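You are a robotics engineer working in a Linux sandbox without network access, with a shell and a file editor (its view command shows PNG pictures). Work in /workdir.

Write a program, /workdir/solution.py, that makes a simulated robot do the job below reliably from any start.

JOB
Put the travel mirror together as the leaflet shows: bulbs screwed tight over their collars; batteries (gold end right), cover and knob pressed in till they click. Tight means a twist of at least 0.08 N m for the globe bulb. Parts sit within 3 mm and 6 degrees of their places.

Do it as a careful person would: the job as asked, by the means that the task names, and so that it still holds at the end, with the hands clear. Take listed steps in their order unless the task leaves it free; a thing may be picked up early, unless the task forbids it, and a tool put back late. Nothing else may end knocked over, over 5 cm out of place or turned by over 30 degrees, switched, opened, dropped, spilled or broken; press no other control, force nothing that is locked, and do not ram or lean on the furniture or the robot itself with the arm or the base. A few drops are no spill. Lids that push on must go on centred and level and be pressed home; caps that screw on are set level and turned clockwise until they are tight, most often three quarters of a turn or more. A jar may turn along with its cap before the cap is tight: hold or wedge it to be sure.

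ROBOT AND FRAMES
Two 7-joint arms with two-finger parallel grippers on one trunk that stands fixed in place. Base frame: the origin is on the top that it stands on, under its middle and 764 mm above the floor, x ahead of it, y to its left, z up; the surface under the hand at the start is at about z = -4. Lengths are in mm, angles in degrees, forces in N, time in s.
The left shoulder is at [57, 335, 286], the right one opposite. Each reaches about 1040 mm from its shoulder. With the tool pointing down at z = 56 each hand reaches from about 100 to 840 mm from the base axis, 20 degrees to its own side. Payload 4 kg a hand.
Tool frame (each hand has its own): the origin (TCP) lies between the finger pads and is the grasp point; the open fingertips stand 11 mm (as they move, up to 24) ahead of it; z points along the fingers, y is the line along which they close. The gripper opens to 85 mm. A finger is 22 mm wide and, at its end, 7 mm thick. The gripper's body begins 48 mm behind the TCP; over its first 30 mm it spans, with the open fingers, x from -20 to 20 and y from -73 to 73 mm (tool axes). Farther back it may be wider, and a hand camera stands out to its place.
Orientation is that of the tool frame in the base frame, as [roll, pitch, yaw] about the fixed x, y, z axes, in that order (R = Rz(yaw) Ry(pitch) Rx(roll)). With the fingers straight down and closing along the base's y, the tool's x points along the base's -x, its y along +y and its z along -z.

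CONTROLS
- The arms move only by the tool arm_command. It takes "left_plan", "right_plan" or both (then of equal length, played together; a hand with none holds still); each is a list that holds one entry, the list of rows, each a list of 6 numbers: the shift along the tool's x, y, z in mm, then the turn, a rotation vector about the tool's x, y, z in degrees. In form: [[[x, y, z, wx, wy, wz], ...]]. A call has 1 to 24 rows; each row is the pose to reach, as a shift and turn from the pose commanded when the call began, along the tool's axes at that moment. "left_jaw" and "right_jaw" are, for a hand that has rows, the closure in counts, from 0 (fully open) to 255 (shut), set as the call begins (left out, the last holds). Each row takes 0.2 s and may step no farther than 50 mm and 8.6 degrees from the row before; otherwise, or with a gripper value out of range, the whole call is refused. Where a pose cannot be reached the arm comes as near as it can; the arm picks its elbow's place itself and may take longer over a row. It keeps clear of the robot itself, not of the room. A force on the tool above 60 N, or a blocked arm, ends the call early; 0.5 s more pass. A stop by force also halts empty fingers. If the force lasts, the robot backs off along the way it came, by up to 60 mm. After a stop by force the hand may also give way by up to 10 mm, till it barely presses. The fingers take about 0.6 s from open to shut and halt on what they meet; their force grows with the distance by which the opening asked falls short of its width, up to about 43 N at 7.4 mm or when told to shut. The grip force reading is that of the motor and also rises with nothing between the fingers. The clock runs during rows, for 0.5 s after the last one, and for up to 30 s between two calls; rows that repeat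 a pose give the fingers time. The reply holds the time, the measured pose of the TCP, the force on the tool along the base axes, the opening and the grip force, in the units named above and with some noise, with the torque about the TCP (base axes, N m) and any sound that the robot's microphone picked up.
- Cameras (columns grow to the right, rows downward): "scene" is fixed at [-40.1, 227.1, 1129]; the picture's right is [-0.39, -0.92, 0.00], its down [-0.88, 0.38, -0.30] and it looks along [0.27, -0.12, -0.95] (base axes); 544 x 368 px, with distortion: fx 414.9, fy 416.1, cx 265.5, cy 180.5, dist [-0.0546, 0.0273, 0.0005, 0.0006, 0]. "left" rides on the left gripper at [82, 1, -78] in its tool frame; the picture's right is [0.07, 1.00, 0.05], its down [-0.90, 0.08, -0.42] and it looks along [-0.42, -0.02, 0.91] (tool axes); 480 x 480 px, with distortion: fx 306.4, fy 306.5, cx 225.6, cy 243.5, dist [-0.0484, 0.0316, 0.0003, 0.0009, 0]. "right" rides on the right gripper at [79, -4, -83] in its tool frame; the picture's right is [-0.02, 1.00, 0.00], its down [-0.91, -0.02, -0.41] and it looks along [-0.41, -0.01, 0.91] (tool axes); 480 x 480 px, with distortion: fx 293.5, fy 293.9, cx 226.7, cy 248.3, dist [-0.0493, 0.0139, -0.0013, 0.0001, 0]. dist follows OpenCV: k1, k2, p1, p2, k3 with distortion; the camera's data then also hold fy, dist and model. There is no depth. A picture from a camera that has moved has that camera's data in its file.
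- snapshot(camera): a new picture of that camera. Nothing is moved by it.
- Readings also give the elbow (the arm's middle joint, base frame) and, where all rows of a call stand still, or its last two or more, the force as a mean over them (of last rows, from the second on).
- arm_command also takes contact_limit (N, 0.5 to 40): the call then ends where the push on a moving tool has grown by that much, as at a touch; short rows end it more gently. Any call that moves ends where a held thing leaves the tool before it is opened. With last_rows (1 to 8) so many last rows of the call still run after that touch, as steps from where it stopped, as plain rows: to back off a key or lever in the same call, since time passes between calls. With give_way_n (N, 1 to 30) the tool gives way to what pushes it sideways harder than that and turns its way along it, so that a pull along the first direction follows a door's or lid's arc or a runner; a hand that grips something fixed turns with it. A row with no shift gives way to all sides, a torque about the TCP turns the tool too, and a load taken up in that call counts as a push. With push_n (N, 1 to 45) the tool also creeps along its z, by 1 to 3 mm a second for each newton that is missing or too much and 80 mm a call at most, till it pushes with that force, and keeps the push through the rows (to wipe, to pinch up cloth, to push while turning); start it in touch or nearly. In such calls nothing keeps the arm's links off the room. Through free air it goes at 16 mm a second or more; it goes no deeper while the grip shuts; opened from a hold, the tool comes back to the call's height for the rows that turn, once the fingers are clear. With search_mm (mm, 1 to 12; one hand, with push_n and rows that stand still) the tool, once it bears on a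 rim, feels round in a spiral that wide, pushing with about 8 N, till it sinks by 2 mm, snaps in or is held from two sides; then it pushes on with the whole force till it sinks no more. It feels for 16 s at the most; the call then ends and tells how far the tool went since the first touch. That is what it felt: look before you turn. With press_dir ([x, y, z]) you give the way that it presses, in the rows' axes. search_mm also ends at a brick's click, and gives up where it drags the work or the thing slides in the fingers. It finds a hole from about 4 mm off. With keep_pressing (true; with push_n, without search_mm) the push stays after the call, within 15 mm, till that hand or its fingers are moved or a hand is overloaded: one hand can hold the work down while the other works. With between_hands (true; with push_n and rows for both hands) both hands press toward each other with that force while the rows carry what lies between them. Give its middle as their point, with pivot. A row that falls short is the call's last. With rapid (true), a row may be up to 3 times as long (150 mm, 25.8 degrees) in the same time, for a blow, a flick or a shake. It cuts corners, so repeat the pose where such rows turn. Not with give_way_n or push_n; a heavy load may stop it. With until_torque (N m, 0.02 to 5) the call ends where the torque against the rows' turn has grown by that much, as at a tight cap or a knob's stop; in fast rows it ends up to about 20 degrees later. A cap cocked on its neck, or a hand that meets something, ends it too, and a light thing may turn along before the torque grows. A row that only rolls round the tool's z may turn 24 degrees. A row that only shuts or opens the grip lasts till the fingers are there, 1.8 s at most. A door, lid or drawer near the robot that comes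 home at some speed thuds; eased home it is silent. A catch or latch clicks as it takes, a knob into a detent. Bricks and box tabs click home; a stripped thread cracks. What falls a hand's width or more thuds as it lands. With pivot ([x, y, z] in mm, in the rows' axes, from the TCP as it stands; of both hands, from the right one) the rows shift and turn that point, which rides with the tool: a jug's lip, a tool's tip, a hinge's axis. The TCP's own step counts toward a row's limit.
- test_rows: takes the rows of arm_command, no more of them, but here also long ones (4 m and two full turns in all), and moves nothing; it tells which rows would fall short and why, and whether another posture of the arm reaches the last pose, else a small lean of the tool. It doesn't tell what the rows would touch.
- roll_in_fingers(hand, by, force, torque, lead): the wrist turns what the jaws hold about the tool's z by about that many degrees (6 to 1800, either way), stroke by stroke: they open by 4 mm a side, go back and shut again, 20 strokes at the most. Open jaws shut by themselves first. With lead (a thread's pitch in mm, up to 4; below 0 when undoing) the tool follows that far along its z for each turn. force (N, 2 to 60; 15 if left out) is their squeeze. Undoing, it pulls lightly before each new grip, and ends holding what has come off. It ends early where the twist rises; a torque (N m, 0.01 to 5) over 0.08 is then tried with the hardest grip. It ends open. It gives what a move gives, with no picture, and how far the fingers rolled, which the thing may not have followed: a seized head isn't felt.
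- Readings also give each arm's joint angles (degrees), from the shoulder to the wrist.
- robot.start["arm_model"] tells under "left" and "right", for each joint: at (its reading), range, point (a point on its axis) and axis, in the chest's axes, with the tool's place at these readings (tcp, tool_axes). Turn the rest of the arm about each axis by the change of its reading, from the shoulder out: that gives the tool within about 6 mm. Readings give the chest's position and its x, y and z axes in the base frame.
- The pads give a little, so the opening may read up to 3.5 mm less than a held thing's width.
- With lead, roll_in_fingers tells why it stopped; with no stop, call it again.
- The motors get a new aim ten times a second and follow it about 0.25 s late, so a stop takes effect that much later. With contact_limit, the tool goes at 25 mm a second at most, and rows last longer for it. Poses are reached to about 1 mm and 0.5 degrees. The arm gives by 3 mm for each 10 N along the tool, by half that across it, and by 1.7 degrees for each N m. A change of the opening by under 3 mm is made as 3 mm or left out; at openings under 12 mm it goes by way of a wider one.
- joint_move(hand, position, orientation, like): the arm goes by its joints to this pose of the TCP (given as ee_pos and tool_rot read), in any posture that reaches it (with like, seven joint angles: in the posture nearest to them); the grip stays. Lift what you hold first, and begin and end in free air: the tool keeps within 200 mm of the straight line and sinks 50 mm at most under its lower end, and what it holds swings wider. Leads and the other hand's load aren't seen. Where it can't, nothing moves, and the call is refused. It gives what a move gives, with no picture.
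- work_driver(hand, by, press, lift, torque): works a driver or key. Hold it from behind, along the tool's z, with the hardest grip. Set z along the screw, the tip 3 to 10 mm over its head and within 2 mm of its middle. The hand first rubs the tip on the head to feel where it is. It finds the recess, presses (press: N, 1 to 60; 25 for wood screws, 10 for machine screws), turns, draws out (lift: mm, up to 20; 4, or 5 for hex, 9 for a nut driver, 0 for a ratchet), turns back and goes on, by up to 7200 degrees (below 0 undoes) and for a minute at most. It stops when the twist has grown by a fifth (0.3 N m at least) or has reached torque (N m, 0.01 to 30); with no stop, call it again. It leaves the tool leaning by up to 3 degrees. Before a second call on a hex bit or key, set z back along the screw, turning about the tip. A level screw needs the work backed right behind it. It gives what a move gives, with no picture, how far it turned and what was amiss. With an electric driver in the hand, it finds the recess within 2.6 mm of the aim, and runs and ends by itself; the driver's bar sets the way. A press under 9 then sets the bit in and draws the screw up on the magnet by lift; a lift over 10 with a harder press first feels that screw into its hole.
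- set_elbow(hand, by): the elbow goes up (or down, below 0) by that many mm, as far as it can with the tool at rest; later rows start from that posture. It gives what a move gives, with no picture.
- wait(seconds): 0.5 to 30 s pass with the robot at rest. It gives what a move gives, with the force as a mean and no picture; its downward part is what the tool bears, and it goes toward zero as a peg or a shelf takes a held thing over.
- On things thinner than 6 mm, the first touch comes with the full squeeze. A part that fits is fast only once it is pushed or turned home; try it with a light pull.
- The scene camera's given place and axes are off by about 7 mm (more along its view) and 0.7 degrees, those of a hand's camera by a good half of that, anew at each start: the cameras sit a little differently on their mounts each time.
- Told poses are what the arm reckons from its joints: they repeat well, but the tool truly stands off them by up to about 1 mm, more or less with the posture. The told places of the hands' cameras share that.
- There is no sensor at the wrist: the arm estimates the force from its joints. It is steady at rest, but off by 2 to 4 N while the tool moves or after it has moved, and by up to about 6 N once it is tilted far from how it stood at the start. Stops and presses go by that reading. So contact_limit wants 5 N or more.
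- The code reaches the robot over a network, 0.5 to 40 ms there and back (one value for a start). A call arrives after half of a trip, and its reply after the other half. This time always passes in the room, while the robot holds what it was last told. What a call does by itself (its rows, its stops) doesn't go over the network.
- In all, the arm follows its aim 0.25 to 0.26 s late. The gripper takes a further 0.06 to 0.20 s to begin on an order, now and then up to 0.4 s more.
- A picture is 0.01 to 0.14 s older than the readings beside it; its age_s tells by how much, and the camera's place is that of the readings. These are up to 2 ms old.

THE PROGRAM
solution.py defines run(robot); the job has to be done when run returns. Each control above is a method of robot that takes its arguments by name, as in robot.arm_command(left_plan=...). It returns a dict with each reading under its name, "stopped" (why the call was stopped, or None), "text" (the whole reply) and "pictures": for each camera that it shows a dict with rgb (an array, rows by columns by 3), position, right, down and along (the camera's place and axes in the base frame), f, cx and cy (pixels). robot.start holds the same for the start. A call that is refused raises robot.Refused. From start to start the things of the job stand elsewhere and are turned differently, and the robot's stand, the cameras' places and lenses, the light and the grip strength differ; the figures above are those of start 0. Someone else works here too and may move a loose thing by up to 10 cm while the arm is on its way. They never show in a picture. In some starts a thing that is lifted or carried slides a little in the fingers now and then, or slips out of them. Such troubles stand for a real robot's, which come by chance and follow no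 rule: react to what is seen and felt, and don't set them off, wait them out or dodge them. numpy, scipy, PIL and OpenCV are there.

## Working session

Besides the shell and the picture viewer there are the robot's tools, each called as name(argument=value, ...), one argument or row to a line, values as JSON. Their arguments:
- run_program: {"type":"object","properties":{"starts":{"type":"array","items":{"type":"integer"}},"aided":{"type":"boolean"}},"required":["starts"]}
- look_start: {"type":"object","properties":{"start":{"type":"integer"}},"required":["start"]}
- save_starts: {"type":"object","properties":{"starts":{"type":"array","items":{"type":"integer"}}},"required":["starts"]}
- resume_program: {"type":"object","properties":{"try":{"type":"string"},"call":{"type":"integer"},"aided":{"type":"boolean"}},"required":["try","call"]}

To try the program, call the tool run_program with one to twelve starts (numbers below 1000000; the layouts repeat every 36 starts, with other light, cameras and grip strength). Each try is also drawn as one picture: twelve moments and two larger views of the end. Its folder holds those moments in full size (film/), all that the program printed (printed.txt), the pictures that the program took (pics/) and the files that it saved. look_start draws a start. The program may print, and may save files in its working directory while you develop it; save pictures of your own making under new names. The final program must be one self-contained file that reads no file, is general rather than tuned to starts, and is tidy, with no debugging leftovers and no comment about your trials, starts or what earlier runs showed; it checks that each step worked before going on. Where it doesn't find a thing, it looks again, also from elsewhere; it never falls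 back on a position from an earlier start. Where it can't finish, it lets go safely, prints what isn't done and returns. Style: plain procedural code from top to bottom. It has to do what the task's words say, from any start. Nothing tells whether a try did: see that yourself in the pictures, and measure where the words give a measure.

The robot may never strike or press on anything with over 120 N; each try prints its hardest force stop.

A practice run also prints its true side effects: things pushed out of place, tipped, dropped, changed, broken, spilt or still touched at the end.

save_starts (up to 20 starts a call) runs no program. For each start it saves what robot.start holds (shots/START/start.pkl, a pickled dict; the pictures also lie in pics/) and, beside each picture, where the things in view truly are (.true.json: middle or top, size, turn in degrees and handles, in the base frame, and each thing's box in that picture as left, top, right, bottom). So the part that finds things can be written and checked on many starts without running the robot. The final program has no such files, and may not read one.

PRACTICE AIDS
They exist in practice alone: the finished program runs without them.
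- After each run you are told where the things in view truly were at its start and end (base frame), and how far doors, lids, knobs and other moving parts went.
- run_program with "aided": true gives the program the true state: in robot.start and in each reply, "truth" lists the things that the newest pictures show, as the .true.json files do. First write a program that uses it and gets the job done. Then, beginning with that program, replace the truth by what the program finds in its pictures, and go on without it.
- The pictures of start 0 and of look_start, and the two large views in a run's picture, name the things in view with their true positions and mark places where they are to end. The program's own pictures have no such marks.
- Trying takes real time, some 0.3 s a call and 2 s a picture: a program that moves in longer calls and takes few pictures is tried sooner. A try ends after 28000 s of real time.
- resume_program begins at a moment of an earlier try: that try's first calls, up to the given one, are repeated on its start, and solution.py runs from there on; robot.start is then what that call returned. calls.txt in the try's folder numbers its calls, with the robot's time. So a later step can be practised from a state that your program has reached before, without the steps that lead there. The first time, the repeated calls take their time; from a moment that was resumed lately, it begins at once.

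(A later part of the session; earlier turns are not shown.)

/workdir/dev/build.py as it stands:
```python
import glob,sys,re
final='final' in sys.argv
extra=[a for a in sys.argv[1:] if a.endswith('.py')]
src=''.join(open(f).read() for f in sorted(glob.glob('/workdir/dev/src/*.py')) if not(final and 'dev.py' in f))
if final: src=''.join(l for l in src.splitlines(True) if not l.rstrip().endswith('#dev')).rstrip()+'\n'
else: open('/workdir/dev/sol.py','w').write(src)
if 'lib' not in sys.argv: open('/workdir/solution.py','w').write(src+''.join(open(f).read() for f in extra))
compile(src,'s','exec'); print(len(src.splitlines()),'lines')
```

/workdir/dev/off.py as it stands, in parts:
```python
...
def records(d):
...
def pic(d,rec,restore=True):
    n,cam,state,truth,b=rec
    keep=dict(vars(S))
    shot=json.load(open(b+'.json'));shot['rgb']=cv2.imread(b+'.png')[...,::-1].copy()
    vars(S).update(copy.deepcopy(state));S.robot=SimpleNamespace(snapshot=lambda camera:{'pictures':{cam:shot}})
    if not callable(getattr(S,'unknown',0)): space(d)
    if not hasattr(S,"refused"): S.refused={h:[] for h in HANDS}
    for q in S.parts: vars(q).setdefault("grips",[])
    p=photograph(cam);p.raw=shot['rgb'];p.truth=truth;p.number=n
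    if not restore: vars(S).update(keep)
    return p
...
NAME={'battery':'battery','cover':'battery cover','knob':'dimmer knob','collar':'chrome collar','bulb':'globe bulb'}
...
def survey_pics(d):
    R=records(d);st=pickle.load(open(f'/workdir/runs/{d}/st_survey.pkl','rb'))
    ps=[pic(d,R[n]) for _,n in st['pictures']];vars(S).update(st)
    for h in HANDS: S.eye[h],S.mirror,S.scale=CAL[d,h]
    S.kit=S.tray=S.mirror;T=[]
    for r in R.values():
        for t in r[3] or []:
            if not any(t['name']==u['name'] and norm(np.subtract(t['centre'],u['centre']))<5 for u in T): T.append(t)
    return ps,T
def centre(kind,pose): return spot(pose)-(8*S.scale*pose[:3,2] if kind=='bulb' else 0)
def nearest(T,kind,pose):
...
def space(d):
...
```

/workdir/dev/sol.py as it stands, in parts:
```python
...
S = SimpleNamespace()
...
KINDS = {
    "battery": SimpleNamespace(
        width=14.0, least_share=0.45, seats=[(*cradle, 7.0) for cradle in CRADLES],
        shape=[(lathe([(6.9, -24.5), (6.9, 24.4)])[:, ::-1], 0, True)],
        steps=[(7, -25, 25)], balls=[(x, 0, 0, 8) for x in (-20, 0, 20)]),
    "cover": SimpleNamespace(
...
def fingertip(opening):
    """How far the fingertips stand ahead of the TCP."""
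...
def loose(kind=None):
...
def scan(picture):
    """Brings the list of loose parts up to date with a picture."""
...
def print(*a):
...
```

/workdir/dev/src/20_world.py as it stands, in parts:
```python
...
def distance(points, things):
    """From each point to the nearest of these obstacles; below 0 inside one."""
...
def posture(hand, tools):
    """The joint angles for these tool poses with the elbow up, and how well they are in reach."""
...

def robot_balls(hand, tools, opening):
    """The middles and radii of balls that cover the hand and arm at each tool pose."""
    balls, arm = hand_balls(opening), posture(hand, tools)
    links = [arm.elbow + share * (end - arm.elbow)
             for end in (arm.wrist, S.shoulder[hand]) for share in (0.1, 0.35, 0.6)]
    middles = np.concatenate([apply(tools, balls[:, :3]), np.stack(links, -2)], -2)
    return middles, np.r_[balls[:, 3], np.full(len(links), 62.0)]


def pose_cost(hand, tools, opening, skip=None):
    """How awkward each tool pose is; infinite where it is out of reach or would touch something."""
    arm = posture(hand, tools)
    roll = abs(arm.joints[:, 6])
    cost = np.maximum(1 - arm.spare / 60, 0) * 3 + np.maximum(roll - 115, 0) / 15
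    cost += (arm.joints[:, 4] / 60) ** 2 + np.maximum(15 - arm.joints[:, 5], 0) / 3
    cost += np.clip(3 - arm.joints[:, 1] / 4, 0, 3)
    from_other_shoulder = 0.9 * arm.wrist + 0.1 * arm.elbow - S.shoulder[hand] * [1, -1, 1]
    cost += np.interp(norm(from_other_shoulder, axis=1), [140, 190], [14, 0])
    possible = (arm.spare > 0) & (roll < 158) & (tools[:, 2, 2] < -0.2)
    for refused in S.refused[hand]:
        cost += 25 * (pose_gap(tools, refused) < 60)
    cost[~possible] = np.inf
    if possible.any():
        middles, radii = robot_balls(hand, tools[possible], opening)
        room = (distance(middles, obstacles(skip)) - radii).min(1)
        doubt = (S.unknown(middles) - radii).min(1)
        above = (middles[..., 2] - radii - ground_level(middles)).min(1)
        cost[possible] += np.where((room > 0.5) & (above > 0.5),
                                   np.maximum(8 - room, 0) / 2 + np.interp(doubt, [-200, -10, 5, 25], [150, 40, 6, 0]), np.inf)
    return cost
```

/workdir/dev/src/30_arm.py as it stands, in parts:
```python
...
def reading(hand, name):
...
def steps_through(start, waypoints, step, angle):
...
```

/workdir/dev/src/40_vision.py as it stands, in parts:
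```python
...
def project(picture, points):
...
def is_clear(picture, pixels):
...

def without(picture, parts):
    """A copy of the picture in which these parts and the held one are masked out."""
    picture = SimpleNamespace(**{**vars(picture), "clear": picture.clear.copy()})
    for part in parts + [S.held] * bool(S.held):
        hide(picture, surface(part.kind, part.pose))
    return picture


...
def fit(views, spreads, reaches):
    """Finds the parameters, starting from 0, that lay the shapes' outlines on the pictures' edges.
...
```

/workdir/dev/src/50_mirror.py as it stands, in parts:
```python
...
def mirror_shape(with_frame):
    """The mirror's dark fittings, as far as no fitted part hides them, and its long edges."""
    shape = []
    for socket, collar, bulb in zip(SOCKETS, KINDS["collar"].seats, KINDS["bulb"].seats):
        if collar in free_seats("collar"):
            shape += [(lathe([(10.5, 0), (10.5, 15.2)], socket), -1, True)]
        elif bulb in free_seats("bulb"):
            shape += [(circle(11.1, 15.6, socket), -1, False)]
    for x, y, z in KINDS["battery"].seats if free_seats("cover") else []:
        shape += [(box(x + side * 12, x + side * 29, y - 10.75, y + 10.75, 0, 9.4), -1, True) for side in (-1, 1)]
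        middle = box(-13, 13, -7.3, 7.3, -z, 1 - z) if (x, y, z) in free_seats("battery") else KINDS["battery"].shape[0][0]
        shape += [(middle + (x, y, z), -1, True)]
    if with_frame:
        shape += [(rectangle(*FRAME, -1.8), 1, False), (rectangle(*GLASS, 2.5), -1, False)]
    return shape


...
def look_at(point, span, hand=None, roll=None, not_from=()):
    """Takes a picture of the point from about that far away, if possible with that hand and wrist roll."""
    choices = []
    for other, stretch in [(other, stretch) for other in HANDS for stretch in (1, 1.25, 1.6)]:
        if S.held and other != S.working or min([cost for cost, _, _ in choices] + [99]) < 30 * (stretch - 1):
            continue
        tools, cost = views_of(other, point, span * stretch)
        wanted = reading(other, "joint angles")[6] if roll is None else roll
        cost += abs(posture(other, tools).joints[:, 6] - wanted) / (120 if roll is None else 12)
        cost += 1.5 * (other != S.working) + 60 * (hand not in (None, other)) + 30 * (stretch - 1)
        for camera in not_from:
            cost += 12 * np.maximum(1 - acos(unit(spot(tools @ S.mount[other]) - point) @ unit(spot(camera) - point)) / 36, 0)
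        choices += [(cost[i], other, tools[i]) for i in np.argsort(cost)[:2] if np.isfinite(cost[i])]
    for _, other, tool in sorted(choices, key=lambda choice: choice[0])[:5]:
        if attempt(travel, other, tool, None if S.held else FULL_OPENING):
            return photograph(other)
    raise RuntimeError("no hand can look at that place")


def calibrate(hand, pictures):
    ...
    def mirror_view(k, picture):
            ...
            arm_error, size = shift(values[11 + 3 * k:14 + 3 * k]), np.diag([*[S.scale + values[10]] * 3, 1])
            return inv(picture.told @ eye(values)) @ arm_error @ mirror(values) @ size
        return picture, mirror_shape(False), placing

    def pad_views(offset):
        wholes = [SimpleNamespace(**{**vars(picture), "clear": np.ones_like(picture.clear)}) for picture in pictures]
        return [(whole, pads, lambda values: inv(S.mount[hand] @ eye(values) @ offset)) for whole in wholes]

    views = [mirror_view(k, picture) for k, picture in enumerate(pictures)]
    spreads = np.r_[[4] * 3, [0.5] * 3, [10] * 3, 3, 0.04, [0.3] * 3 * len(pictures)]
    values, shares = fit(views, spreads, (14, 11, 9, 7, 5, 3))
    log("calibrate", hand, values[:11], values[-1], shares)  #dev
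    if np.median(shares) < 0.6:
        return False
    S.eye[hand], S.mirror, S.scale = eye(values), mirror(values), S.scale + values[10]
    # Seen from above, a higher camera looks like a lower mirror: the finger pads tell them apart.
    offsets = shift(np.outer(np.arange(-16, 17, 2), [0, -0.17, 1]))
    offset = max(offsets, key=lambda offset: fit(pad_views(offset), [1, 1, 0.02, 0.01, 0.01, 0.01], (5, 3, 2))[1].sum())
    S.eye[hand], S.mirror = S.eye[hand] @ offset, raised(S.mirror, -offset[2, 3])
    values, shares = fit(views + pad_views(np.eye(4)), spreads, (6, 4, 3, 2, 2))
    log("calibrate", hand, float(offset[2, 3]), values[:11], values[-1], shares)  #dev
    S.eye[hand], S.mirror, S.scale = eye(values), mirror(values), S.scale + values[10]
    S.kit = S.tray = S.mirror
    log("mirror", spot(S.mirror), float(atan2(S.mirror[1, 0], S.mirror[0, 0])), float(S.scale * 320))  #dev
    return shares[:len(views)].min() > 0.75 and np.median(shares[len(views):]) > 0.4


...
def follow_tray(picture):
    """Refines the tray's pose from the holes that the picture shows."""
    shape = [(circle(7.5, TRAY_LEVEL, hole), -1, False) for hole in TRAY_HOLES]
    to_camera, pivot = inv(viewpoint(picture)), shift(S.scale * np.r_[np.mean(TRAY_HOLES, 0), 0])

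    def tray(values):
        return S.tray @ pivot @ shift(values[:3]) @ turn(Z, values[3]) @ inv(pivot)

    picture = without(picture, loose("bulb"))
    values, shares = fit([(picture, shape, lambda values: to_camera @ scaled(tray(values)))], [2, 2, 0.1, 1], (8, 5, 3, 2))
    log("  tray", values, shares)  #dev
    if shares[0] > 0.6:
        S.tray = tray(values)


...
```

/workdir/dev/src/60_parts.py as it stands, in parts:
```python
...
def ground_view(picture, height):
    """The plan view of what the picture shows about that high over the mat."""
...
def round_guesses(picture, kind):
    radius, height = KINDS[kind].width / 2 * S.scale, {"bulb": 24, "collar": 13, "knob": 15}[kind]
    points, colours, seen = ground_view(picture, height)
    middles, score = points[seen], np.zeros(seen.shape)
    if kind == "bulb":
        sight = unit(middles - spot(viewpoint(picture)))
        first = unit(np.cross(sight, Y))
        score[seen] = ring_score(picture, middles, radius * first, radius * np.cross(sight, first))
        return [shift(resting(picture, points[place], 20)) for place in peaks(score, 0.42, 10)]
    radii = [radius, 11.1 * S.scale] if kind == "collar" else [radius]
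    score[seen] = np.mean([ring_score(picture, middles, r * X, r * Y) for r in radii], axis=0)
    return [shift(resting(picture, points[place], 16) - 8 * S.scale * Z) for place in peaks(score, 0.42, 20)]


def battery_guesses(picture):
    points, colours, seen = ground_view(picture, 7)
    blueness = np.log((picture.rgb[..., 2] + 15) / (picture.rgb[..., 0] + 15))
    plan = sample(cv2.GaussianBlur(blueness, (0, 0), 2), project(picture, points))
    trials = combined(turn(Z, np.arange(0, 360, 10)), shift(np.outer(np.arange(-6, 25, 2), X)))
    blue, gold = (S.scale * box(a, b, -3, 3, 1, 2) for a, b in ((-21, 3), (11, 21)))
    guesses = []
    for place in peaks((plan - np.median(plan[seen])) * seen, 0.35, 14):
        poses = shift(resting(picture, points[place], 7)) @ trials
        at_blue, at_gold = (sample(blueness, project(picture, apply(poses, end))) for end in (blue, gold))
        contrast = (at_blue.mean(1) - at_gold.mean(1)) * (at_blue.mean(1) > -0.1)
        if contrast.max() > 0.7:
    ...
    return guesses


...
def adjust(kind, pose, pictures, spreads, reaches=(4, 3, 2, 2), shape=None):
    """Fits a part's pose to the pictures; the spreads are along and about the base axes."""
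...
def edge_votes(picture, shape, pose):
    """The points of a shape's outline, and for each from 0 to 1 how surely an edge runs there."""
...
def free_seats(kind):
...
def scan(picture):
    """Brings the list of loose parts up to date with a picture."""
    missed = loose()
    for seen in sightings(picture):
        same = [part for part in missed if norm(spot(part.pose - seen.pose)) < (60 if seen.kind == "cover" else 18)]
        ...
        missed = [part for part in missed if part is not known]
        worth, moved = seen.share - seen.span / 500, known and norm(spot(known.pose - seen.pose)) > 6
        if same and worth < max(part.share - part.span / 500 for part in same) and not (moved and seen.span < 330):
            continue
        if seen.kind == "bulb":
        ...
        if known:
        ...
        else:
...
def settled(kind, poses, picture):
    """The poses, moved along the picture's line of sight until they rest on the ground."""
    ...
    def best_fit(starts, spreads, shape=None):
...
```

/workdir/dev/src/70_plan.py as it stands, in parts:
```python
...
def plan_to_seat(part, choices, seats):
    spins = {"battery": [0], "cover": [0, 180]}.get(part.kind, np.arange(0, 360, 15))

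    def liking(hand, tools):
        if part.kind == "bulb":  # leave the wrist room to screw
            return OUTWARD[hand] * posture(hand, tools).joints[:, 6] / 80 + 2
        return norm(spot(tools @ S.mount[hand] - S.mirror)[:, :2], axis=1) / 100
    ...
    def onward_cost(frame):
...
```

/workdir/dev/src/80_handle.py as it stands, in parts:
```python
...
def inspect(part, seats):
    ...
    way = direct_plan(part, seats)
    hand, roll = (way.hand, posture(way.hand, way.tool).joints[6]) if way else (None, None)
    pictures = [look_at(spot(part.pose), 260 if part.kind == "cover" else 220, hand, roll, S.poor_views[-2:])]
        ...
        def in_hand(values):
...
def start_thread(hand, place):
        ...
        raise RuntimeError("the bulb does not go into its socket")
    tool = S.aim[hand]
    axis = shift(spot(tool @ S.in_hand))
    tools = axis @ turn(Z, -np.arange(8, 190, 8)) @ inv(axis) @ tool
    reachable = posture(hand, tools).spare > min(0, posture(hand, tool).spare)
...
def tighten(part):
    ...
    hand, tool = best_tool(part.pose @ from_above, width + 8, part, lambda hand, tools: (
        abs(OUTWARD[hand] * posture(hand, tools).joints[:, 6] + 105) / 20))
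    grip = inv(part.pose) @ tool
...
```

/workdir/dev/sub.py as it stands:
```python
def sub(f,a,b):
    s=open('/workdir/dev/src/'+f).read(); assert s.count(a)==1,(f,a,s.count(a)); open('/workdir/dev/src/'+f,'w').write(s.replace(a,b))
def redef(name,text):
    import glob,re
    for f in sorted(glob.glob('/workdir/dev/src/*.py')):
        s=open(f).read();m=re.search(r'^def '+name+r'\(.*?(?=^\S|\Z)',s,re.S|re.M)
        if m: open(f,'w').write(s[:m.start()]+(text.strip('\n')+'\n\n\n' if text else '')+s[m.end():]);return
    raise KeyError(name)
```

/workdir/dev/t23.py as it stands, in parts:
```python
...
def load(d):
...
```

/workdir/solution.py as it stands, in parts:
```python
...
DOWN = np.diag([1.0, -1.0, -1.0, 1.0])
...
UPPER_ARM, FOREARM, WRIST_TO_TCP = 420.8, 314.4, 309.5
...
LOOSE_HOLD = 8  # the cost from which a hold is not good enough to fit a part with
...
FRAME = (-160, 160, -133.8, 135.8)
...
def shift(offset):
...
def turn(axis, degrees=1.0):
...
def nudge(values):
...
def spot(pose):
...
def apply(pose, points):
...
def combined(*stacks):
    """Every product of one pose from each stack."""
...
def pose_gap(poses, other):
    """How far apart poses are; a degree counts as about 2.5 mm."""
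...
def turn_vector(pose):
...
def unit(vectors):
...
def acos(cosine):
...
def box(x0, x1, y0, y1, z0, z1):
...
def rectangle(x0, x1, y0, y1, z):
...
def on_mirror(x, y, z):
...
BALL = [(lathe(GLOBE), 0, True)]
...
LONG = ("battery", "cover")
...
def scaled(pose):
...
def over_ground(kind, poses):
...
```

```bash
cd /workdir; export OMP_NUM_THREADS=1; cat > dev/t66.py <<'EOF'
from off import *
# replay the survey's scans; list missing and phantom parts against the truth
for d in sys.argv[1:]:
    d=os.path.basename(d)
    R=records(d);st=pickle.load(open(f'/workdir/runs/{d}/st_survey.pkl','rb'))
    ps=[pic(d,R[n]) for _,n in st['pictures']];vars(S).update(st);space(d);S.parts=[]
    T=[]
    for p in ps:
        for t in p.truth or []:
            if t['name'] in NAME.values() and not any(t['name']==u['name'] and norm(np.subtract(t['centre'],u['centre']))<5 for u in T): T.append(t)
    low=[p for p in ps[-8:]]
    for p in low: scan(p)
    ph=[f"{q.kind}{(inv(S.mirror)@q.pose)[:3,3].round()}{q.share:.2f}" for q in S.parts if norm(centre(q.kind,q.pose)-nearest(T,q.kind,q.pose)['centre'])>(40 if q.kind=='cover' else 16)]
    print(d,{k[:3]:len(loose(k)) for k in KINDS},'phantom',ph)
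EOF
(python3 dev/t66.py runs/021* > /tmp/a.txt 2>&1 &  python3 dev/t66.py runs/025* > /tmp/b.txt 2>&1; wait); cat /tmp/a.txt /tmp/b.txt
```

```text
021_start11 {'bat': 4, 'cov': 1, 'kno': 1, 'col': 6, 'bul': 6} phantom ['cover[-287. -102.  -10.]0.98', 'battery[352.  44. -14.]0.98', 'knob[243. 128. -14.]0.94']
021_start12 {'bat': 4, 'cov': 1, 'kno': 1, 'col': 6, 'bul': 6} phantom ['cover[-296. -105.  -12.]0.99', 'battery[436.  44. -24.]0.87', 'knob[250. 131. -15.]0.90']
021_start13 {'bat': 4, 'cov': 1, 'kno': 1, 'col': 6, 'bul': 6} phantom ['cover[-296. -105.  -11.]0.94', 'battery[402.  54. -15.]0.94', 'knob[251. 131. -13.]0.95']
021_start14 {'bat': 4, 'cov': 1, 'kno': 1, 'col': 6, 'bul': 6} phantom ['battery[397.  92. -15.]0.94', 'knob[254. 133. -13.]0.91', 'cover[-299. -106.   -9.]1.00']
021_start15 {'bat': 4, 'cov': 1, 'kno': 1, 'col': 6, 'bul': 6} phantom ['knob[258. 135. -15.]0.96']
021_start16 {'bat': 4, 'cov': 2, 'kno': 2, 'col': 6, 'bul': 6} phantom ['cover[-291. -103.  -11.]1.00', 'knob[-241.  186.  -22.]0.76', 'cover[-204. -103.  -12.]0.91', 'battery[481.  84. -23.]0.90', 'knob[248. 128. -13.]0.95']
021_start17 {'bat': 4, 'cov': 1, 'kno': 1, 'col': 6, 'bul': 6} phantom ['battery[355.  44. -14.]0.88', 'knob[247. 130. -13.]0.93', 'cover[-288. -103.   -9.]1.00']
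021_start19 {'bat': 4, 'cov': 1, 'kno': 1, 'col': 6, 'bul': 6} phantom ['battery[477.  32. -23.]0.96', 'knob[245. 128. -14.]0.91', 'cover[-286. -102.   -9.]1.00']
021_start20 {'bat': 4, 'cov': 1, 'kno': 2, 'col': 6, 'bul': 6} phantom ['knob[243. 127. -12.]0.90', 'knob[643. 179. -21.]0.76', 'cover[-284. -100.   -7.]1.00']
021_start42 {'bat': 4, 'cov': 1, 'kno': 1, 'col': 6, 'bul': 6} phantom ['bulb[-150.   85.   18.]0.64']
021_start61 {'bat': 4, 'cov': 1, 'kno': 1, 'col': 6, 'bul': 6} phantom ['cover[-280. -221.  -19.]1.00', 'battery[409.  93. -15.]0.85', 'knob[253. 132. -15.]1.00']
021_start8 {'bat': 4, 'cov': 1, 'kno': 1, 'col': 6, 'bul': 6} phantom ['battery[345.  43. -14.]0.87', 'knob[240. 125. -13.]0.89', 'cover[-278. -103.   -9.]1.00']
025_start21 {'bat': 4, 'cov': 1, 'kno': 1, 'col': 6, 'bul': 6} phantom ['battery[387.  47. -15.]0.88', 'knob[250. 131. -15.]0.96', 'cover[-295. -104.   -6.]1.00']
025_start22 {'bat': 4, 'cov': 2, 'kno': 1, 'col': 6, 'bul': 6} phantom ['battery[406.  94. -15.]0.98', 'knob[256. 135. -13.]0.90', 'cover[-300. -107.  -11.]1.00', 'cover[-290. -121.   25.]0.97']
025_start24 {'bat': 4, 'cov': 1, 'kno': 2, 'col': 6, 'bul': 6} phantom ['battery[396.  93. -14.]0.83', 'knob[248. 130. -14.]0.96', 'knob[609. 171. -22.]0.77', 'cover[-292. -105.  -12.]1.00']
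025_start26 {'bat': 4, 'cov': 1, 'kno': 1, 'col': 6, 'bul': 6} phantom ['battery[441.  34. -23.]0.88', 'knob[245. 128. -14.]0.96', 'cover[-288. -101.  -10.]1.00']
025_start27 {'bat': 4, 'cov': 1, 'kno': 1, 'col': 6, 'bul': 6} phantom ['cover[-296. -108.   -4.]1.00', 'battery[401.  68. -15.]0.95', 'knob[254. 135. -13.]0.89']
025_start29 {'bat': 4, 'cov': 1, 'kno': 3, 'col': 6, 'bul': 6} phantom ['cover[-288. -102.  -11.]1.00', 'battery[439.  58. -23.]0.79', 'knob[244. 128. -15.]0.94', 'knob[640. 117. -21.]0.81', 'knob[625. 163. -23.]0.78']
025_start30 {'bat': 4, 'cov': 1, 'kno': 1, 'col': 6, 'bul': 6} phantom ['cover[-288. -103.  -12.]1.00', 'knob[246. 127. -13.]0.92']
025_start32 {'bat': 4, 'cov': 1, 'kno': 1, 'col': 6, 'bul': 6} phantom ['battery[371.  43. -15.]0.77', 'knob[258. 134. -15.]0.91', 'cover[-302. -107.  -14.]1.00', 'bulb[-385.   45.   -2.]0.85']
025_start34 {'bat': 4, 'cov': 1, 'kno': 1, 'col': 6, 'bul': 6} phantom ['cover[-299. -107.  -12.]0.96', 'bulb[-184.   51.   -2.]0.91', 'battery[444.  68. -24.]0.96', 'knob[254. 133. -15.]0.94']
025_start35 {'bat': 4, 'cov': 1, 'kno': 1, 'col': 6, 'bul': 6} phantom ['battery[468.  32. -24.]1.00', 'knob[253. 133. -15.]0.94', 'cover[-297. -107.  -10.]0.99']
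025_start38 {'bat': 4, 'cov': 1, 'kno': 1, 'col': 6, 'bul': 6} phantom ['battery[369.  46. -15.]0.89', 'knob[257. 136. -15.]0.90', 'cover[-303. -107.  -11.]1.00']
025_start51 {'bat': 4, 'cov': 1, 'kno': 1, 'col': 6, 'bul': 6} phantom ['battery[391.  31. -15.]0.95', 'knob[259. 134. -15.]0.93', 'cover[-305. -107.  -10.]1.00']
```

```bash
cd /workdir; export OMP_NUM_THREADS=1; python3 dev/build.py final; python3 dev/names.py solution.py; awk 'length>112{print FILENAME": "length": "$0}' dev/src/[1-8]* dev/src/90* | grep -v '#dev$' | sed 's#dev/src/##'; python3 -m pyflakes solution.py 2>&1 | head
```

```text
1880 lines
unused local y0 in box
unused local y1 in box
unused local z0 in box
unused local z1 in box
unused local centre in lathe
unused local frame in part_obstacles
unused local side in finger_points
unused local owner in fit
unused local on_edge in fit
unused local mirror_view in calibrate
unused local a in ring_score
unused local b in ring_score
unused local colours in round_guesses
unused local colours in battery_guesses
unused local view in adjust
unused local kind in loose
unused local part in forget
unused local point in side_pose
unused local pictures in side_pose
unused local onward_cost in plan_to_open_spot
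unused local opening in best_tool
unused local skip in best_tool
unused local liking in best_tool
unused local pitches in check_grip
unused local seat in lambda
unused set()
S. ['aim', 'chance', 'eye', 'held', 'in_hand', 'kit', 'mirror', 'mount', 'overview', 'parts', 'poor_views', 'refused', 'reply', 'robot', 'scale', 'shoulder', 'sounds', 'tray', 'unknown', 'working']
long [348, 446, 717, 784, 853, 882, 1289, 1315, 1370, 1402, 1436, 1455, 1524]
20_world.py: 127:                                    np.maximum(8 - room, 0) / 2 + np.interp(doubt, [-200, -10, 5, 25], [150, 40, 6, 0]), np.inf)
30_arm.py: 114:             poses = steps_through(S.aim[hand], batch[pose_gap(batch, S.aim[hand]).argmin():], step, angle) + poses
30_arm.py: 113:         wrist = np.c_[radius, 0 * radius, np.maximum(height, floor) - S.shoulder[hand][2]] - WRIST_TO_TCP * along
30_arm.py: 121:     return poses(2 + int(16 * max(norm(spot(changes), axis=1).max() / 43, norm(turn_vector(changes), axis=1).max() / 8)))
40_vision.py: 116:             joints = [S.shoulder[hand], reading(hand, "elbow"), posture(hand, S.aim[hand]).wrist, spot(S.aim[hand])]
40_vision.py: 113:     bent = [x * gain + 2 * p1 * x * y + p2 * (r2 + 2 * x * x), y * gain + p1 * (r2 + 2 * y * y) + 2 * p2 * x * y]
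40_vision.py: 113:         along = np.interp(np.arange(1, lengths[-1], max(2, lengths[-1] / 250)), lengths, np.arange(len(lengths)))
50_mirror.py: 114:         shape += [(box(x + side * 12, x + side * 29, y - 10.75, y + 10.75, 0, 9.4), -1, True) for side in (-1, 1)]
50_mirror.py: 123:         middle = box(-13, 13, -7.3, 7.3, -z, 1 - z) if (x, y, z) in free_seats("battery") else KINDS["battery"].shape[0][0]
50_mirror.py: 114:         contrasts = [cv2.filter2D(light, -1, bright / bright.sum() - dark / dark.sum()) for dark, bright in pairs]
50_mirror.py: 113:     cameras = combined(shift(point), leans, turn(Z, np.arange(0, 360, 30)), shift(Z * span) @ DOWN @ turn(X, -9))
50_mirror.py: 126:             cost += 12 * np.maximum(1 - acos(unit(spot(tools @ S.mount[other]) - point) @ unit(spot(camera) - point)) / 36, 0)
50_mirror.py: 117:         wholes = [SimpleNamespace(**{**vars(picture), "clear": np.ones_like(picture.clear)}) for picture in pictures]
50_mirror.py: 120:     offset = max(offsets, key=lambda offset: fit(pad_views(offset), [1, 1, 0.02, 0.01, 0.01, 0.01], (5, 3, 2))[1].sum())
50_mirror.py: 114:     picture = without(picture, [part for part in S.parts if part.seat and part.kind in ("cover", "knob", "bulb")])
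50_mirror.py: 124:     for with_frame, spreads, reaches in ((True, [2, 2, 0.3, 0.5], (9, 6, 4, 3)), (False, [0.5, 0.5, 0.15, 0.1], (3, 2, 2))):
50_mirror.py: 123:     values, shares = fit([(picture, shape, lambda values: to_camera @ scaled(tray(values)))], [2, 2, 0.1, 1], (8, 5, 3, 2))
50_mirror.py: 113:     """Maps the tall things beside the mat: the space that pictures show as dark, or that lies far off unseen."""
50_mirror.py: 114:     if share < 0.5 or is_clear(picture, project(picture, apply(scaled(pose), rectangle(*FRAME, 0)))).mean() < 0.7:
50_mirror.py: 114:                 shots.append(look_at(spot(on_mirror(0, -10, 0)), span, hand, roll, [shot.told for shot in shots]))
50_mirror.py: 113:     view = S.overview, mirror_shape(True), lambda values: inv(S.overview.told @ nudge(values)) @ scaled(S.mirror)
60_parts.py: 115:             guesses.append(max(poses, key=lambda pose: edge_votes(picture, KINDS["battery"].shape, pose)[1].sum()))
60_parts.py: 113:         sunk = np.argmax(np.r_[over_ground("bulb", poses[1:]) < min(over_ground("bulb", poses[0]), 0) - 2, True])
60_parts.py: 116:         same = [part for part in missed if norm(spot(part.pose - seen.pose)) < (60 if seen.kind == "cover" else 18)]
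60_parts.py: 115:         if same and worth < max(part.share - part.span / 500 for part in same) and not (moved and seen.span < 330):
60_parts.py: 116:             starts = [part.pose, *settled(kind, level @ tilts, pictures[0])] if shares.mean() < 0.9 else [part.pose]
70_plan.py: 128:         return [(part.pose @ turn(Z, [0, 180]), width, depth, slight, 0), (by_ends, 49.5 * S.scale, depth, [0, 12], LOOSE_HOLD)]
70_plan.py: 125:                 found.append((shift(middle) @ frame @ aside, width / 2 + abs(share) * norm(tip), depth, [0], LOOSE_HOLD + 2))
70_plan.py: 118:                 costs = costs + 5 * (abs(tools[:, :3, 1] @ failed[:3, 1]) > 0.93) + 5 * (pose_gap(tools, failed) < 25)
70_plan.py: 120:                 effort = costs + pose_cost(hand, tools, width + 10, part) + abs(posture(hand, tools).joints[:, 6]) / 200
70_plan.py: 118:                     found.append((hand, tools[usable], width, effort[usable] + 8 * cramped + 4 * (hand != S.working)))
70_plan.py: 116:             totals = costs[i] + pose_cost(hand, ends[i, usable], width + 8, part) + 5 * leans[i, usable] / most_lean
70_plan.py: 124:         way = plan(part, choices, on_mirror(*seat) @ turn(Z, spins), 13 if part.kind in ("battery", "bulb") else 21, liking)
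70_plan.py: 115:     spots = apply(scaled(S.kit), np.array([(x, y, 0) for x in range(-480, 481, 30) for y in range(-300, 181, 30)]))
70_plan.py: 127:     room = np.min([distance(spots + 8 * Z, things), S.unknown(spots + 20 * Z), S.unknown(spots + 150 * Z) - 30], 0).clip(0, 80)
70_plan.py: 124:                 costs = np.array([onward_cost(frame) for frame in (frames if part.kind in (*LONG, "bulb") else frames[:1])])
70_plan.py: 123:     costs = {hand: pose_cost(hand, tools, opening, skip) + liking(hand, tools) + 5 * (hand != S.working) for hand in hands}
80_handle.py: 115:             pictures.append(look_at(spot(part.pose), 220, S.working, roll, [picture.told for picture in pictures]))
80_handle.py: 116:     pose, shares = adjust(part.kind, before, pictures, spreads, (7, 5, 3, 2), BALL if part.kind == "bulb" else None)
80_handle.py: 123:         values, shares = fit([(picture, shape, lambda values: to_camera @ scaled(in_hand(values)))], spreads, (6, 4, 3, 2))
80_handle.py: 119:         S.in_hand = found if norm(turn_vector(found @ inv(believed))) > 3 else shift(spot(found - believed)) @ believed
80_handle.py: 118:     tools = combined(shift(top), turn(Z, np.arange(0, 360, 15)), turn(Y, [0, 8, 16]), DOWN @ shift(-Z * fingertip(0)))
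python3.13: No module named pyflakes
```

```bash
cd /workdir/dev; export OMP_NUM_THREADS=1; cat > /tmp/e.py <<'EOF'
from sub import *
sub('20_world.py','''        cost[possible] += np.where((room > 0.5) & (above > 0.5),
                                   np.maximum(8 - room, 0) / 2 + np.interp(doubt, [-200, -10, 5, 25], [150, 40, 6, 0]), np.inf)
''','''        crowding = np.maximum(8 - room, 0) / 2 + np.interp(doubt, [-200, -10, 5, 25], [150, 40, 6, 0])
        cost[possible] += np.where((room > 0.5) & (above > 0.5), crowding, np.inf)
''')
sub('30_arm.py','''            poses = steps_through(S.aim[hand], batch[pose_gap(batch, S.aim[hand]).argmin():], step, angle) + poses
''','''            remaining = batch[pose_gap(batch, S.aim[hand]).argmin():]
            poses = steps_through(S.aim[hand], remaining, step, angle) + poses
''')
sub('30_arm.py','''        wrist = np.c_[radius, 0 * radius, np.maximum(height, floor) - S.shoulder[hand][2]] - WRIST_TO_TCP * along
''','''        over_shoulder = np.maximum(height, floor) - S.shoulder[hand][2]
        wrist = np.c_[radius, 0 * radius, over_shoulder] - WRIST_TO_TCP * along
''')
sub('30_arm.py','''    return poses(2 + int(16 * max(norm(spot(changes), axis=1).max() / 43, norm(turn_vector(changes), axis=1).max() / 8)))
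''','''    rows_each = max(norm(spot(changes), axis=1).max() / 43, norm(turn_vector(changes), axis=1).max() / 8)
    return poses(2 + int(16 * rows_each))
''')
sub('40_vision.py','''            joints = [S.shoulder[hand], reading(hand, "elbow"), posture(hand, S.aim[hand]).wrist, spot(S.aim[hand])]
''','''            tool = S.aim[hand]
            joints = [S.shoulder[hand], reading(hand, "elbow"), posture(hand, tool).wrist, spot(tool)]
''')
sub('40_vision.py','''    bent = [x * gain + 2 * p1 * x * y + p2 * (r2 + 2 * x * x), y * gain + p1 * (r2 + 2 * y * y) + 2 * p2 * x * y]
''','''    bent = [x * gain + 2 * p1 * x * y + p2 * (r2 + 2 * x * x),
            y * gain + p1 * (r2 + 2 * y * y) + 2 * p2 * x * y]
''')
sub('40_vision.py','''        along = np.interp(np.arange(1, lengths[-1], max(2, lengths[-1] / 250)), lengths, np.arange(len(lengths)))
''','''        stations = np.arange(1, lengths[-1], max(2, lengths[-1] / 250))
        along = np.interp(stations, lengths, np.arange(len(lengths)))
''')
sub('50_mirror.py','''    for x, y, z in KINDS["battery"].seats if free_seats("cover") else []:
        shape += [(box(x + side * 12, x + side * 29, y - 10.75, y + 10.75, 0, 9.4), -1, True) for side in (-1, 1)]
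        middle = box(-13, 13, -7.3, 7.3, -z, 1 - z) if (x, y, z) in free_seats("battery") else KINDS["battery"].shape[0][0]
        shape += [(middle + (x, y, z), -1, True)]
''','''    ends = [box(side * 12, side * 29, -10.75, 10.75, -7, 2.4) for side in (-1, 1)]
    floor, battery = box(-13, 13, -7.3, 7.3, -7, -6), KINDS["battery"].shape[0][0]
    for seat in KINDS["battery"].seats if free_seats("cover") else []:
        middle = floor if seat in free_seats("battery") else battery
        shape += [(piece + seat, -1, True) for piece in (*ends, middle)]
''')
sub('50_mirror.py','''        contrasts = [cv2.filter2D(light, -1, bright / bright.sum() - dark / dark.sum()) for dark, bright in pairs]
''','''        contrasts = [cv2.filter2D(light, -1, bright / bright.sum() - dark / dark.sum())
                     for dark, bright in pairs]
''')
sub('50_mirror.py','''    cameras = combined(shift(point), leans, turn(Z, np.arange(0, 360, 30)), shift(Z * span) @ DOWN @ turn(X, -9))
''','''    rolls = turn(Z, np.arange(0, 360, 30))
    cameras = combined(shift(point), leans, rolls, shift(Z * span) @ DOWN @ turn(X, -9))
''')
sub('50_mirror.py','''        for camera in not_from:
            cost += 12 * np.maximum(1 - acos(unit(spot(tools @ S.mount[other]) - point) @ unit(spot(camera) - point)) / 36, 0)
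''','''        for camera in not_from:
            apart = acos(unit(spot(tools @ S.mount[other]) - point) @ unit(spot(camera) - point))
            cost += 12 * np.maximum(1 - apart / 36, 0)
''')
sub('50_mirror.py','''        wholes = [SimpleNamespace(**{**vars(picture), "clear": np.ones_like(picture.clear)}) for picture in pictures]
''','''        wholes = [with_mask(picture, np.ones_like(picture.clear)) for picture in pictures]
''')
sub('40_vision.py','''    picture = SimpleNamespace(**{**vars(picture), "clear": picture.clear.copy()})
''','''    picture = with_mask(picture, picture.clear.copy())
''')
sub('40_vision.py','''def without(''','''def with_mask(picture, clear):
    return SimpleNamespace(**{**vars(picture), "clear": clear})


def without(''')
sub('50_mirror.py','''    offsets = shift(np.outer(np.arange(-16, 17, 2), [0, -0.17, 1]))
    offset = max(offsets, key=lambda offset: fit(pad_views(offset), [1, 1, 0.02, 0.01, 0.01, 0.01], (5, 3, 2))[1].sum())
''','''    offset = max(shift(np.outer(np.arange(-16, 17, 2), [0, -0.17, 1])), key=pad_share)
''')
sub('50_mirror.py','''    views = [mirror_view(k, picture) for k, picture in enumerate(pictures)]
''','''    def pad_share(offset):
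        return fit(pad_views(offset), [1, 1, 0.02, 0.01, 0.01, 0.01], (5, 3, 2))[1].sum()

    views = [mirror_view(k, picture) for k, picture in enumerate(pictures)]
''')
sub('50_mirror.py','''    picture = without(picture, [part for part in S.parts if part.seat and part.kind in ("cover", "knob", "bulb")])
''','''    in_the_way = [part for part in S.parts if part.seat and part.kind in ("cover", "knob", "bulb")]
    picture = without(picture, in_the_way)
''')
sub('50_mirror.py','''    for with_frame, spreads, reaches in ((True, [2, 2, 0.3, 0.5], (9, 6, 4, 3)), (False, [0.5, 0.5, 0.15, 0.1], (3, 2, 2))):
''','''    rough, fine = (True, [2, 2, 0.3, 0.5], (9, 6, 4, 3)), (False, [0.5, 0.5, 0.15, 0.1], (3, 2, 2))
    for with_frame, spreads, reaches in (rough, fine):
''')
sub('50_mirror.py','''    picture = without(picture, loose("bulb"))
    values, shares = fit([(picture, shape, lambda values: to_camera @ scaled(tray(values)))], [2, 2, 0.1, 1], (8, 5, 3, 2))
''','''    view = without(picture, loose("bulb")), shape, lambda values: to_camera @ scaled(tray(values))
    values, shares = fit([view], [2, 2, 0.1, 1], (8, 5, 3, 2))
''')
sub('50_mirror.py','''    """Maps the tall things beside the mat: the space that pictures show as dark, or that lies far off unseen."""
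''','''    """Maps the tall things beside the mat: space that the pictures show as dark, or far off and unseen."""
''')
sub('50_mirror.py','''    if share < 0.5 or is_clear(picture, project(picture, apply(scaled(pose), rectangle(*FRAME, 0)))).mean() < 0.7:
''','''    rim = project(picture, apply(scaled(pose), rectangle(*FRAME, 0)))
    if share < 0.5 or is_clear(picture, rim).mean() < 0.7:
''')
sub('50_mirror.py','''                shots.append(look_at(spot(on_mirror(0, -10, 0)), span, hand, roll, [shot.told for shot in shots]))
''','''                earlier = [shot.told for shot in shots]
                shots.append(look_at(spot(on_mirror(0, -10, 0)), span, hand, roll, earlier))
''')
sub('50_mirror.py','''    view = S.overview, mirror_shape(True), lambda values: inv(S.overview.told @ nudge(values)) @ scaled(S.mirror)
''','''    scene = S.overview
    view = scene, mirror_shape(True), lambda values: inv(scene.told @ nudge(values)) @ scaled(S.mirror)
''')
sub('60_parts.py','''            guesses.append(max(poses, key=lambda pose: edge_votes(picture, KINDS["battery"].shape, pose)[1].sum()))
''','''            votes = [edge_votes(picture, KINDS["battery"].shape, pose)[1].sum() for pose in poses]
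            guesses.append(poses[np.argmax(votes)])
''')
sub('60_parts.py','''        sunk = np.argmax(np.r_[over_ground("bulb", poses[1:]) < min(over_ground("bulb", poses[0]), 0) - 2, True])
''','''        gaps = over_ground("bulb", poses)
        sunk = np.argmax(np.r_[gaps[1:] < min(gaps[0], 0) - 2, True])
''')
sub('60_parts.py','''        same = [part for part in missed if norm(spot(part.pose - seen.pose)) < (60 if seen.kind == "cover" else 18)]
''','''        within = 60 if seen.kind == "cover" else 18
        same = [part for part in missed if norm(spot(part.pose - seen.pose)) < within]
''')
sub('60_parts.py','''        worth, moved = seen.share - seen.span / 500, known and norm(spot(known.pose - seen.pose)) > 6
        if same and worth < max(part.share - part.span / 500 for part in same) and not (moved and seen.span < 330):
''','''        moved = known and norm(spot(known.pose - seen.pose)) > 6 and seen.span < 330
        if same and worth(seen) < max(map(worth, same)) and not moved:
''')
sub('60_parts.py','''    missed = loose()
    for seen''','''    def worth(part):
        return part.share - part.span / 500

    missed = loose()
    for seen''')
sub('60_parts.py','''            starts = [part.pose, *settled(kind, level @ tilts, pictures[0])] if shares.mean() < 0.9 else [part.pose]
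            free, free_shares = best_fit(starts, [3, 3, 3, 6, 6, 6])
''','''            tilted = settled(kind, level @ tilts, pictures[0]) if shares.mean() < 0.9 else []
            free, free_shares = best_fit([part.pose, *tilted], [3, 3, 3, 6, 6, 6])
''')
sub('60_parts.py','''    points, colours, seen = ground_view(picture, height)
    middles''','''    points, _, seen = ground_view(picture, height)
    middles''')
sub('60_parts.py','''    points, colours, seen = ground_view(picture, 7)''','''    points, _, seen = ground_view(picture, 7)''')
sub('70_plan.py','''        return [(part.pose @ turn(Z, [0, 180]), width, depth, slight, 0), (by_ends, 49.5 * S.scale, depth, [0, 12], LOOSE_HOLD)]
''','''        return [(part.pose @ turn(Z, [0, 180]), width, depth, slight, 0),
                (by_ends, 49.5 * S.scale, depth, [0, 12], LOOSE_HOLD)]
''')
sub('70_plan.py','''                found.append((shift(middle) @ frame @ aside, width / 2 + abs(share) * norm(tip), depth, [0], LOOSE_HOLD + 2))
''','''                length = width / 2 + abs(share) * norm(tip)
                found.append((shift(middle) @ frame @ aside, length, depth, [0], LOOSE_HOLD + 2))
''')
sub('70_plan.py','''                costs = costs + 5 * (abs(tools[:, :3, 1] @ failed[:3, 1]) > 0.93) + 5 * (pose_gap(tools, failed) < 25)
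''','''                costs += 5 * (abs(tools[:, :3, 1] @ failed[:3, 1]) > 0.93) + 5 * (pose_gap(tools, failed) < 25)
''')
sub('70_plan.py','''                effort = costs + pose_cost(hand, tools, width + 10, part) + abs(posture(hand, tools).joints[:, 6]) / 200
                usable = np.isfinite(effort)
''','''                effort = costs + pose_cost(hand, tools, width + 10, part)
                effort += abs(wrist_roll(hand, tools)) / 200 + 4 * (hand != S.working)
                usable = np.isfinite(effort)
''')
sub('70_plan.py','effort[usable] + 8 * cramped + 4 * (hand != S.working)))','effort[usable] + 8 * cramped))')
sub('20_world.py','''def robot_balls(''','''def wrist_roll(hand, tools):
    return posture(hand, tools).joints[..., 6]


def robot_balls(''')
sub('70_plan.py','''            totals = costs[i] + pose_cost(hand, ends[i, usable], width + 8, part) + 5 * leans[i, usable] / most_lean
            totals += abs(posture(hand, ends[i, usable]).joints[:, 6] - posture(hand, tools[i]).joints[6]) / 200
''','''            totals = costs[i] + pose_cost(hand, ends[i, usable], width + 8, part)
            totals += 5 * leans[i, usable] / most_lean
            totals += abs(wrist_roll(hand, ends[i, usable]) - wrist_roll(hand, tools[i])) / 200
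''')
sub('70_plan.py','OUTWARD[hand] * posture(hand, tools).joints[:, 6] / 80 + 2','OUTWARD[hand] * wrist_roll(hand, tools) / 80 + 2')
sub('50_mirror.py','abs(posture(other, tools).joints[:, 6] - wanted)','abs(wrist_roll(other, tools) - wanted)')
sub('80_handle.py','posture(way.hand, way.tool).joints[6]','wrist_roll(way.hand, way.tool)')
sub('80_handle.py','OUTWARD[hand] * posture(hand, tools).joints[:, 6] + 105','OUTWARD[hand] * wrist_roll(hand, tools) + 105')
sub('70_plan.py','''turn(Z, spins), 13 if part.kind in ("battery", "bulb") else 21, liking)''','''turn(Z, spins), most_lean, liking)''')
sub('70_plan.py','''.get(part.kind, np.arange(0, 360, 15))
''','''.get(part.kind, np.arange(0, 360, 15))
    most_lean = 13 if part.kind in ("battery", "bulb") else 21
''')
sub('70_plan.py','''    spots = apply(scaled(S.kit), np.array([(x, y, 0) for x in range(-480, 481, 30) for y in range(-300, 181, 30)]))
''','''    grid = np.array([(x, y, 0) for x in range(-480, 481, 30) for y in range(-300, 181, 30)])
    spots = apply(scaled(S.kit), grid)
''')
sub('70_plan.py','''    room = np.min([distance(spots + 8 * Z, things), S.unknown(spots + 20 * Z), S.unknown(spots + 150 * Z) - 30], 0).clip(0, 80)
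''','''    rooms = [distance(spots + 8 * Z, things), S.unknown(spots + 20 * Z), S.unknown(spots + 150 * Z) - 30]
    room = np.min(rooms, 0).clip(0, 80)
''')
sub('70_plan.py','''                costs = np.array([onward_cost(frame) for frame in (frames if part.kind in (*LONG, "bulb") else frames[:1])])
''','''                distinct = frames if part.kind in (*LONG, "bulb") else frames[:1]
                costs = np.array([onward_cost(frame) for frame in distinct])
''')
sub('70_plan.py','''    costs = {hand: pose_cost(hand, tools, opening, skip) + liking(hand, tools) + 5 * (hand != S.working) for hand in hands}
''','''    costs = {hand: pose_cost(hand, tools, opening, skip) + liking(hand, tools) + 5 * (hand != S.working)
             for hand in hands}
''')
sub('80_handle.py','''            pictures.append(look_at(spot(part.pose), 220, S.working, roll, [picture.told for picture in pictures]))
''','''            earlier = [picture.told for picture in pictures]
            pictures.append(look_at(spot(part.pose), 220, S.working, roll, earlier))
''')
sub('80_handle.py','''    pose, shares = adjust(part.kind, before, pictures, spreads, (7, 5, 3, 2), BALL if part.kind == "bulb" else None)
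''','''    shape = BALL if part.kind == "bulb" else None
    pose, shares = adjust(part.kind, before, pictures, spreads, (7, 5, 3, 2), shape)
''')
sub('80_handle.py','''        values, shares = fit([(picture, shape, lambda values: to_camera @ scaled(in_hand(values)))], spreads, (6, 4, 3, 2))
''','''        view = picture, shape, lambda values: to_camera @ scaled(in_hand(values))
        values, shares = fit([view], spreads, (6, 4, 3, 2))
''')
sub('80_handle.py','''        S.in_hand = found if norm(turn_vector(found @ inv(believed))) > 3 else shift(spot(found - believed)) @ believed
''','''        has_turned = norm(turn_vector(found @ inv(believed))) > 3
        S.in_hand = found if has_turned else shift(spot(found - believed)) @ believed
''')
EOF
PYTHONPATH=. python3 /tmp/e.py; cd ..; python3 dev/build.py final; awk 'length>112' solution.py; python3 dev/build.py; python3 dev/t66.py runs/025_start51 | cut -c1-100; ls runs/025_start51 | tr '\n' ' '
```

```text
1924 lines
    tools = combined(shift(top), turn(Z, np.arange(0, 360, 15)), turn(Y, [0, 8, 16]), DOWN @ shift(-Z * fingertip(0)))
2040 lines
025_start51 {'bat': 4, 'cov': 1, 'kno': 1, 'col': 6, 'bul': 6} phantom ['battery[391.  31. -15.]0.95
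calls.txt film film.png log.txt pics printed.txt rec.pkl solution.py st_115.pkl st_122.pkl st_125.pkl st_128.pkl st_134.pkl st_140.pkl st_146.pkl st_152.pkl st_158.pkl st_164.pkl st_170.pkl st_176.pkl st_182.pkl st_188.pkl st_194.pkl st_200.pkl st_206.pkl st_212.pkl st_218.pkl st_224.pkl st_230.pkl st_236.pkl st_242.pkl st_245.pkl st_251.pkl st_257.pkl st_264.pkl st_270.pkl st_276.pkl st_304.pkl st_323.pkl st_342.pkl st_367.pkl st_388.pkl st_408.pkl st_427.pkl st_446.pkl st_490.pkl st_535.pkl st_545.pkl st_565.pkl st_574.pkl st_595.pkl st_617.pkl st_638.pkl st_677.pkl st_697.pkl st_736.pkl st_761.pkl st_805.pkl st_825.pkl st_869.pkl st_survey.pkl 
```

```bash
cd /workdir/dev; cat > /tmp/e.py <<'EOF'
from sub import *
sub('80_handle.py','''    tools = combined(shift(top), turn(Z, np.arange(0, 360, 15)), turn(Y, [0, 8, 16]), DOWN @ shift(-Z * fingertip(0)))
''','''    tips_down = DOWN @ shift(-Z * fingertip(0))
    tools = combined(shift(top), turn(Z, np.arange(0, 360, 15)), turn(Y, [0, 8, 16]), tips_down)
''')
EOF
PYTHONPATH=. python3 /tmp/e.py; cd ..; python3 dev/build.py
```

```text
2041 lines
```

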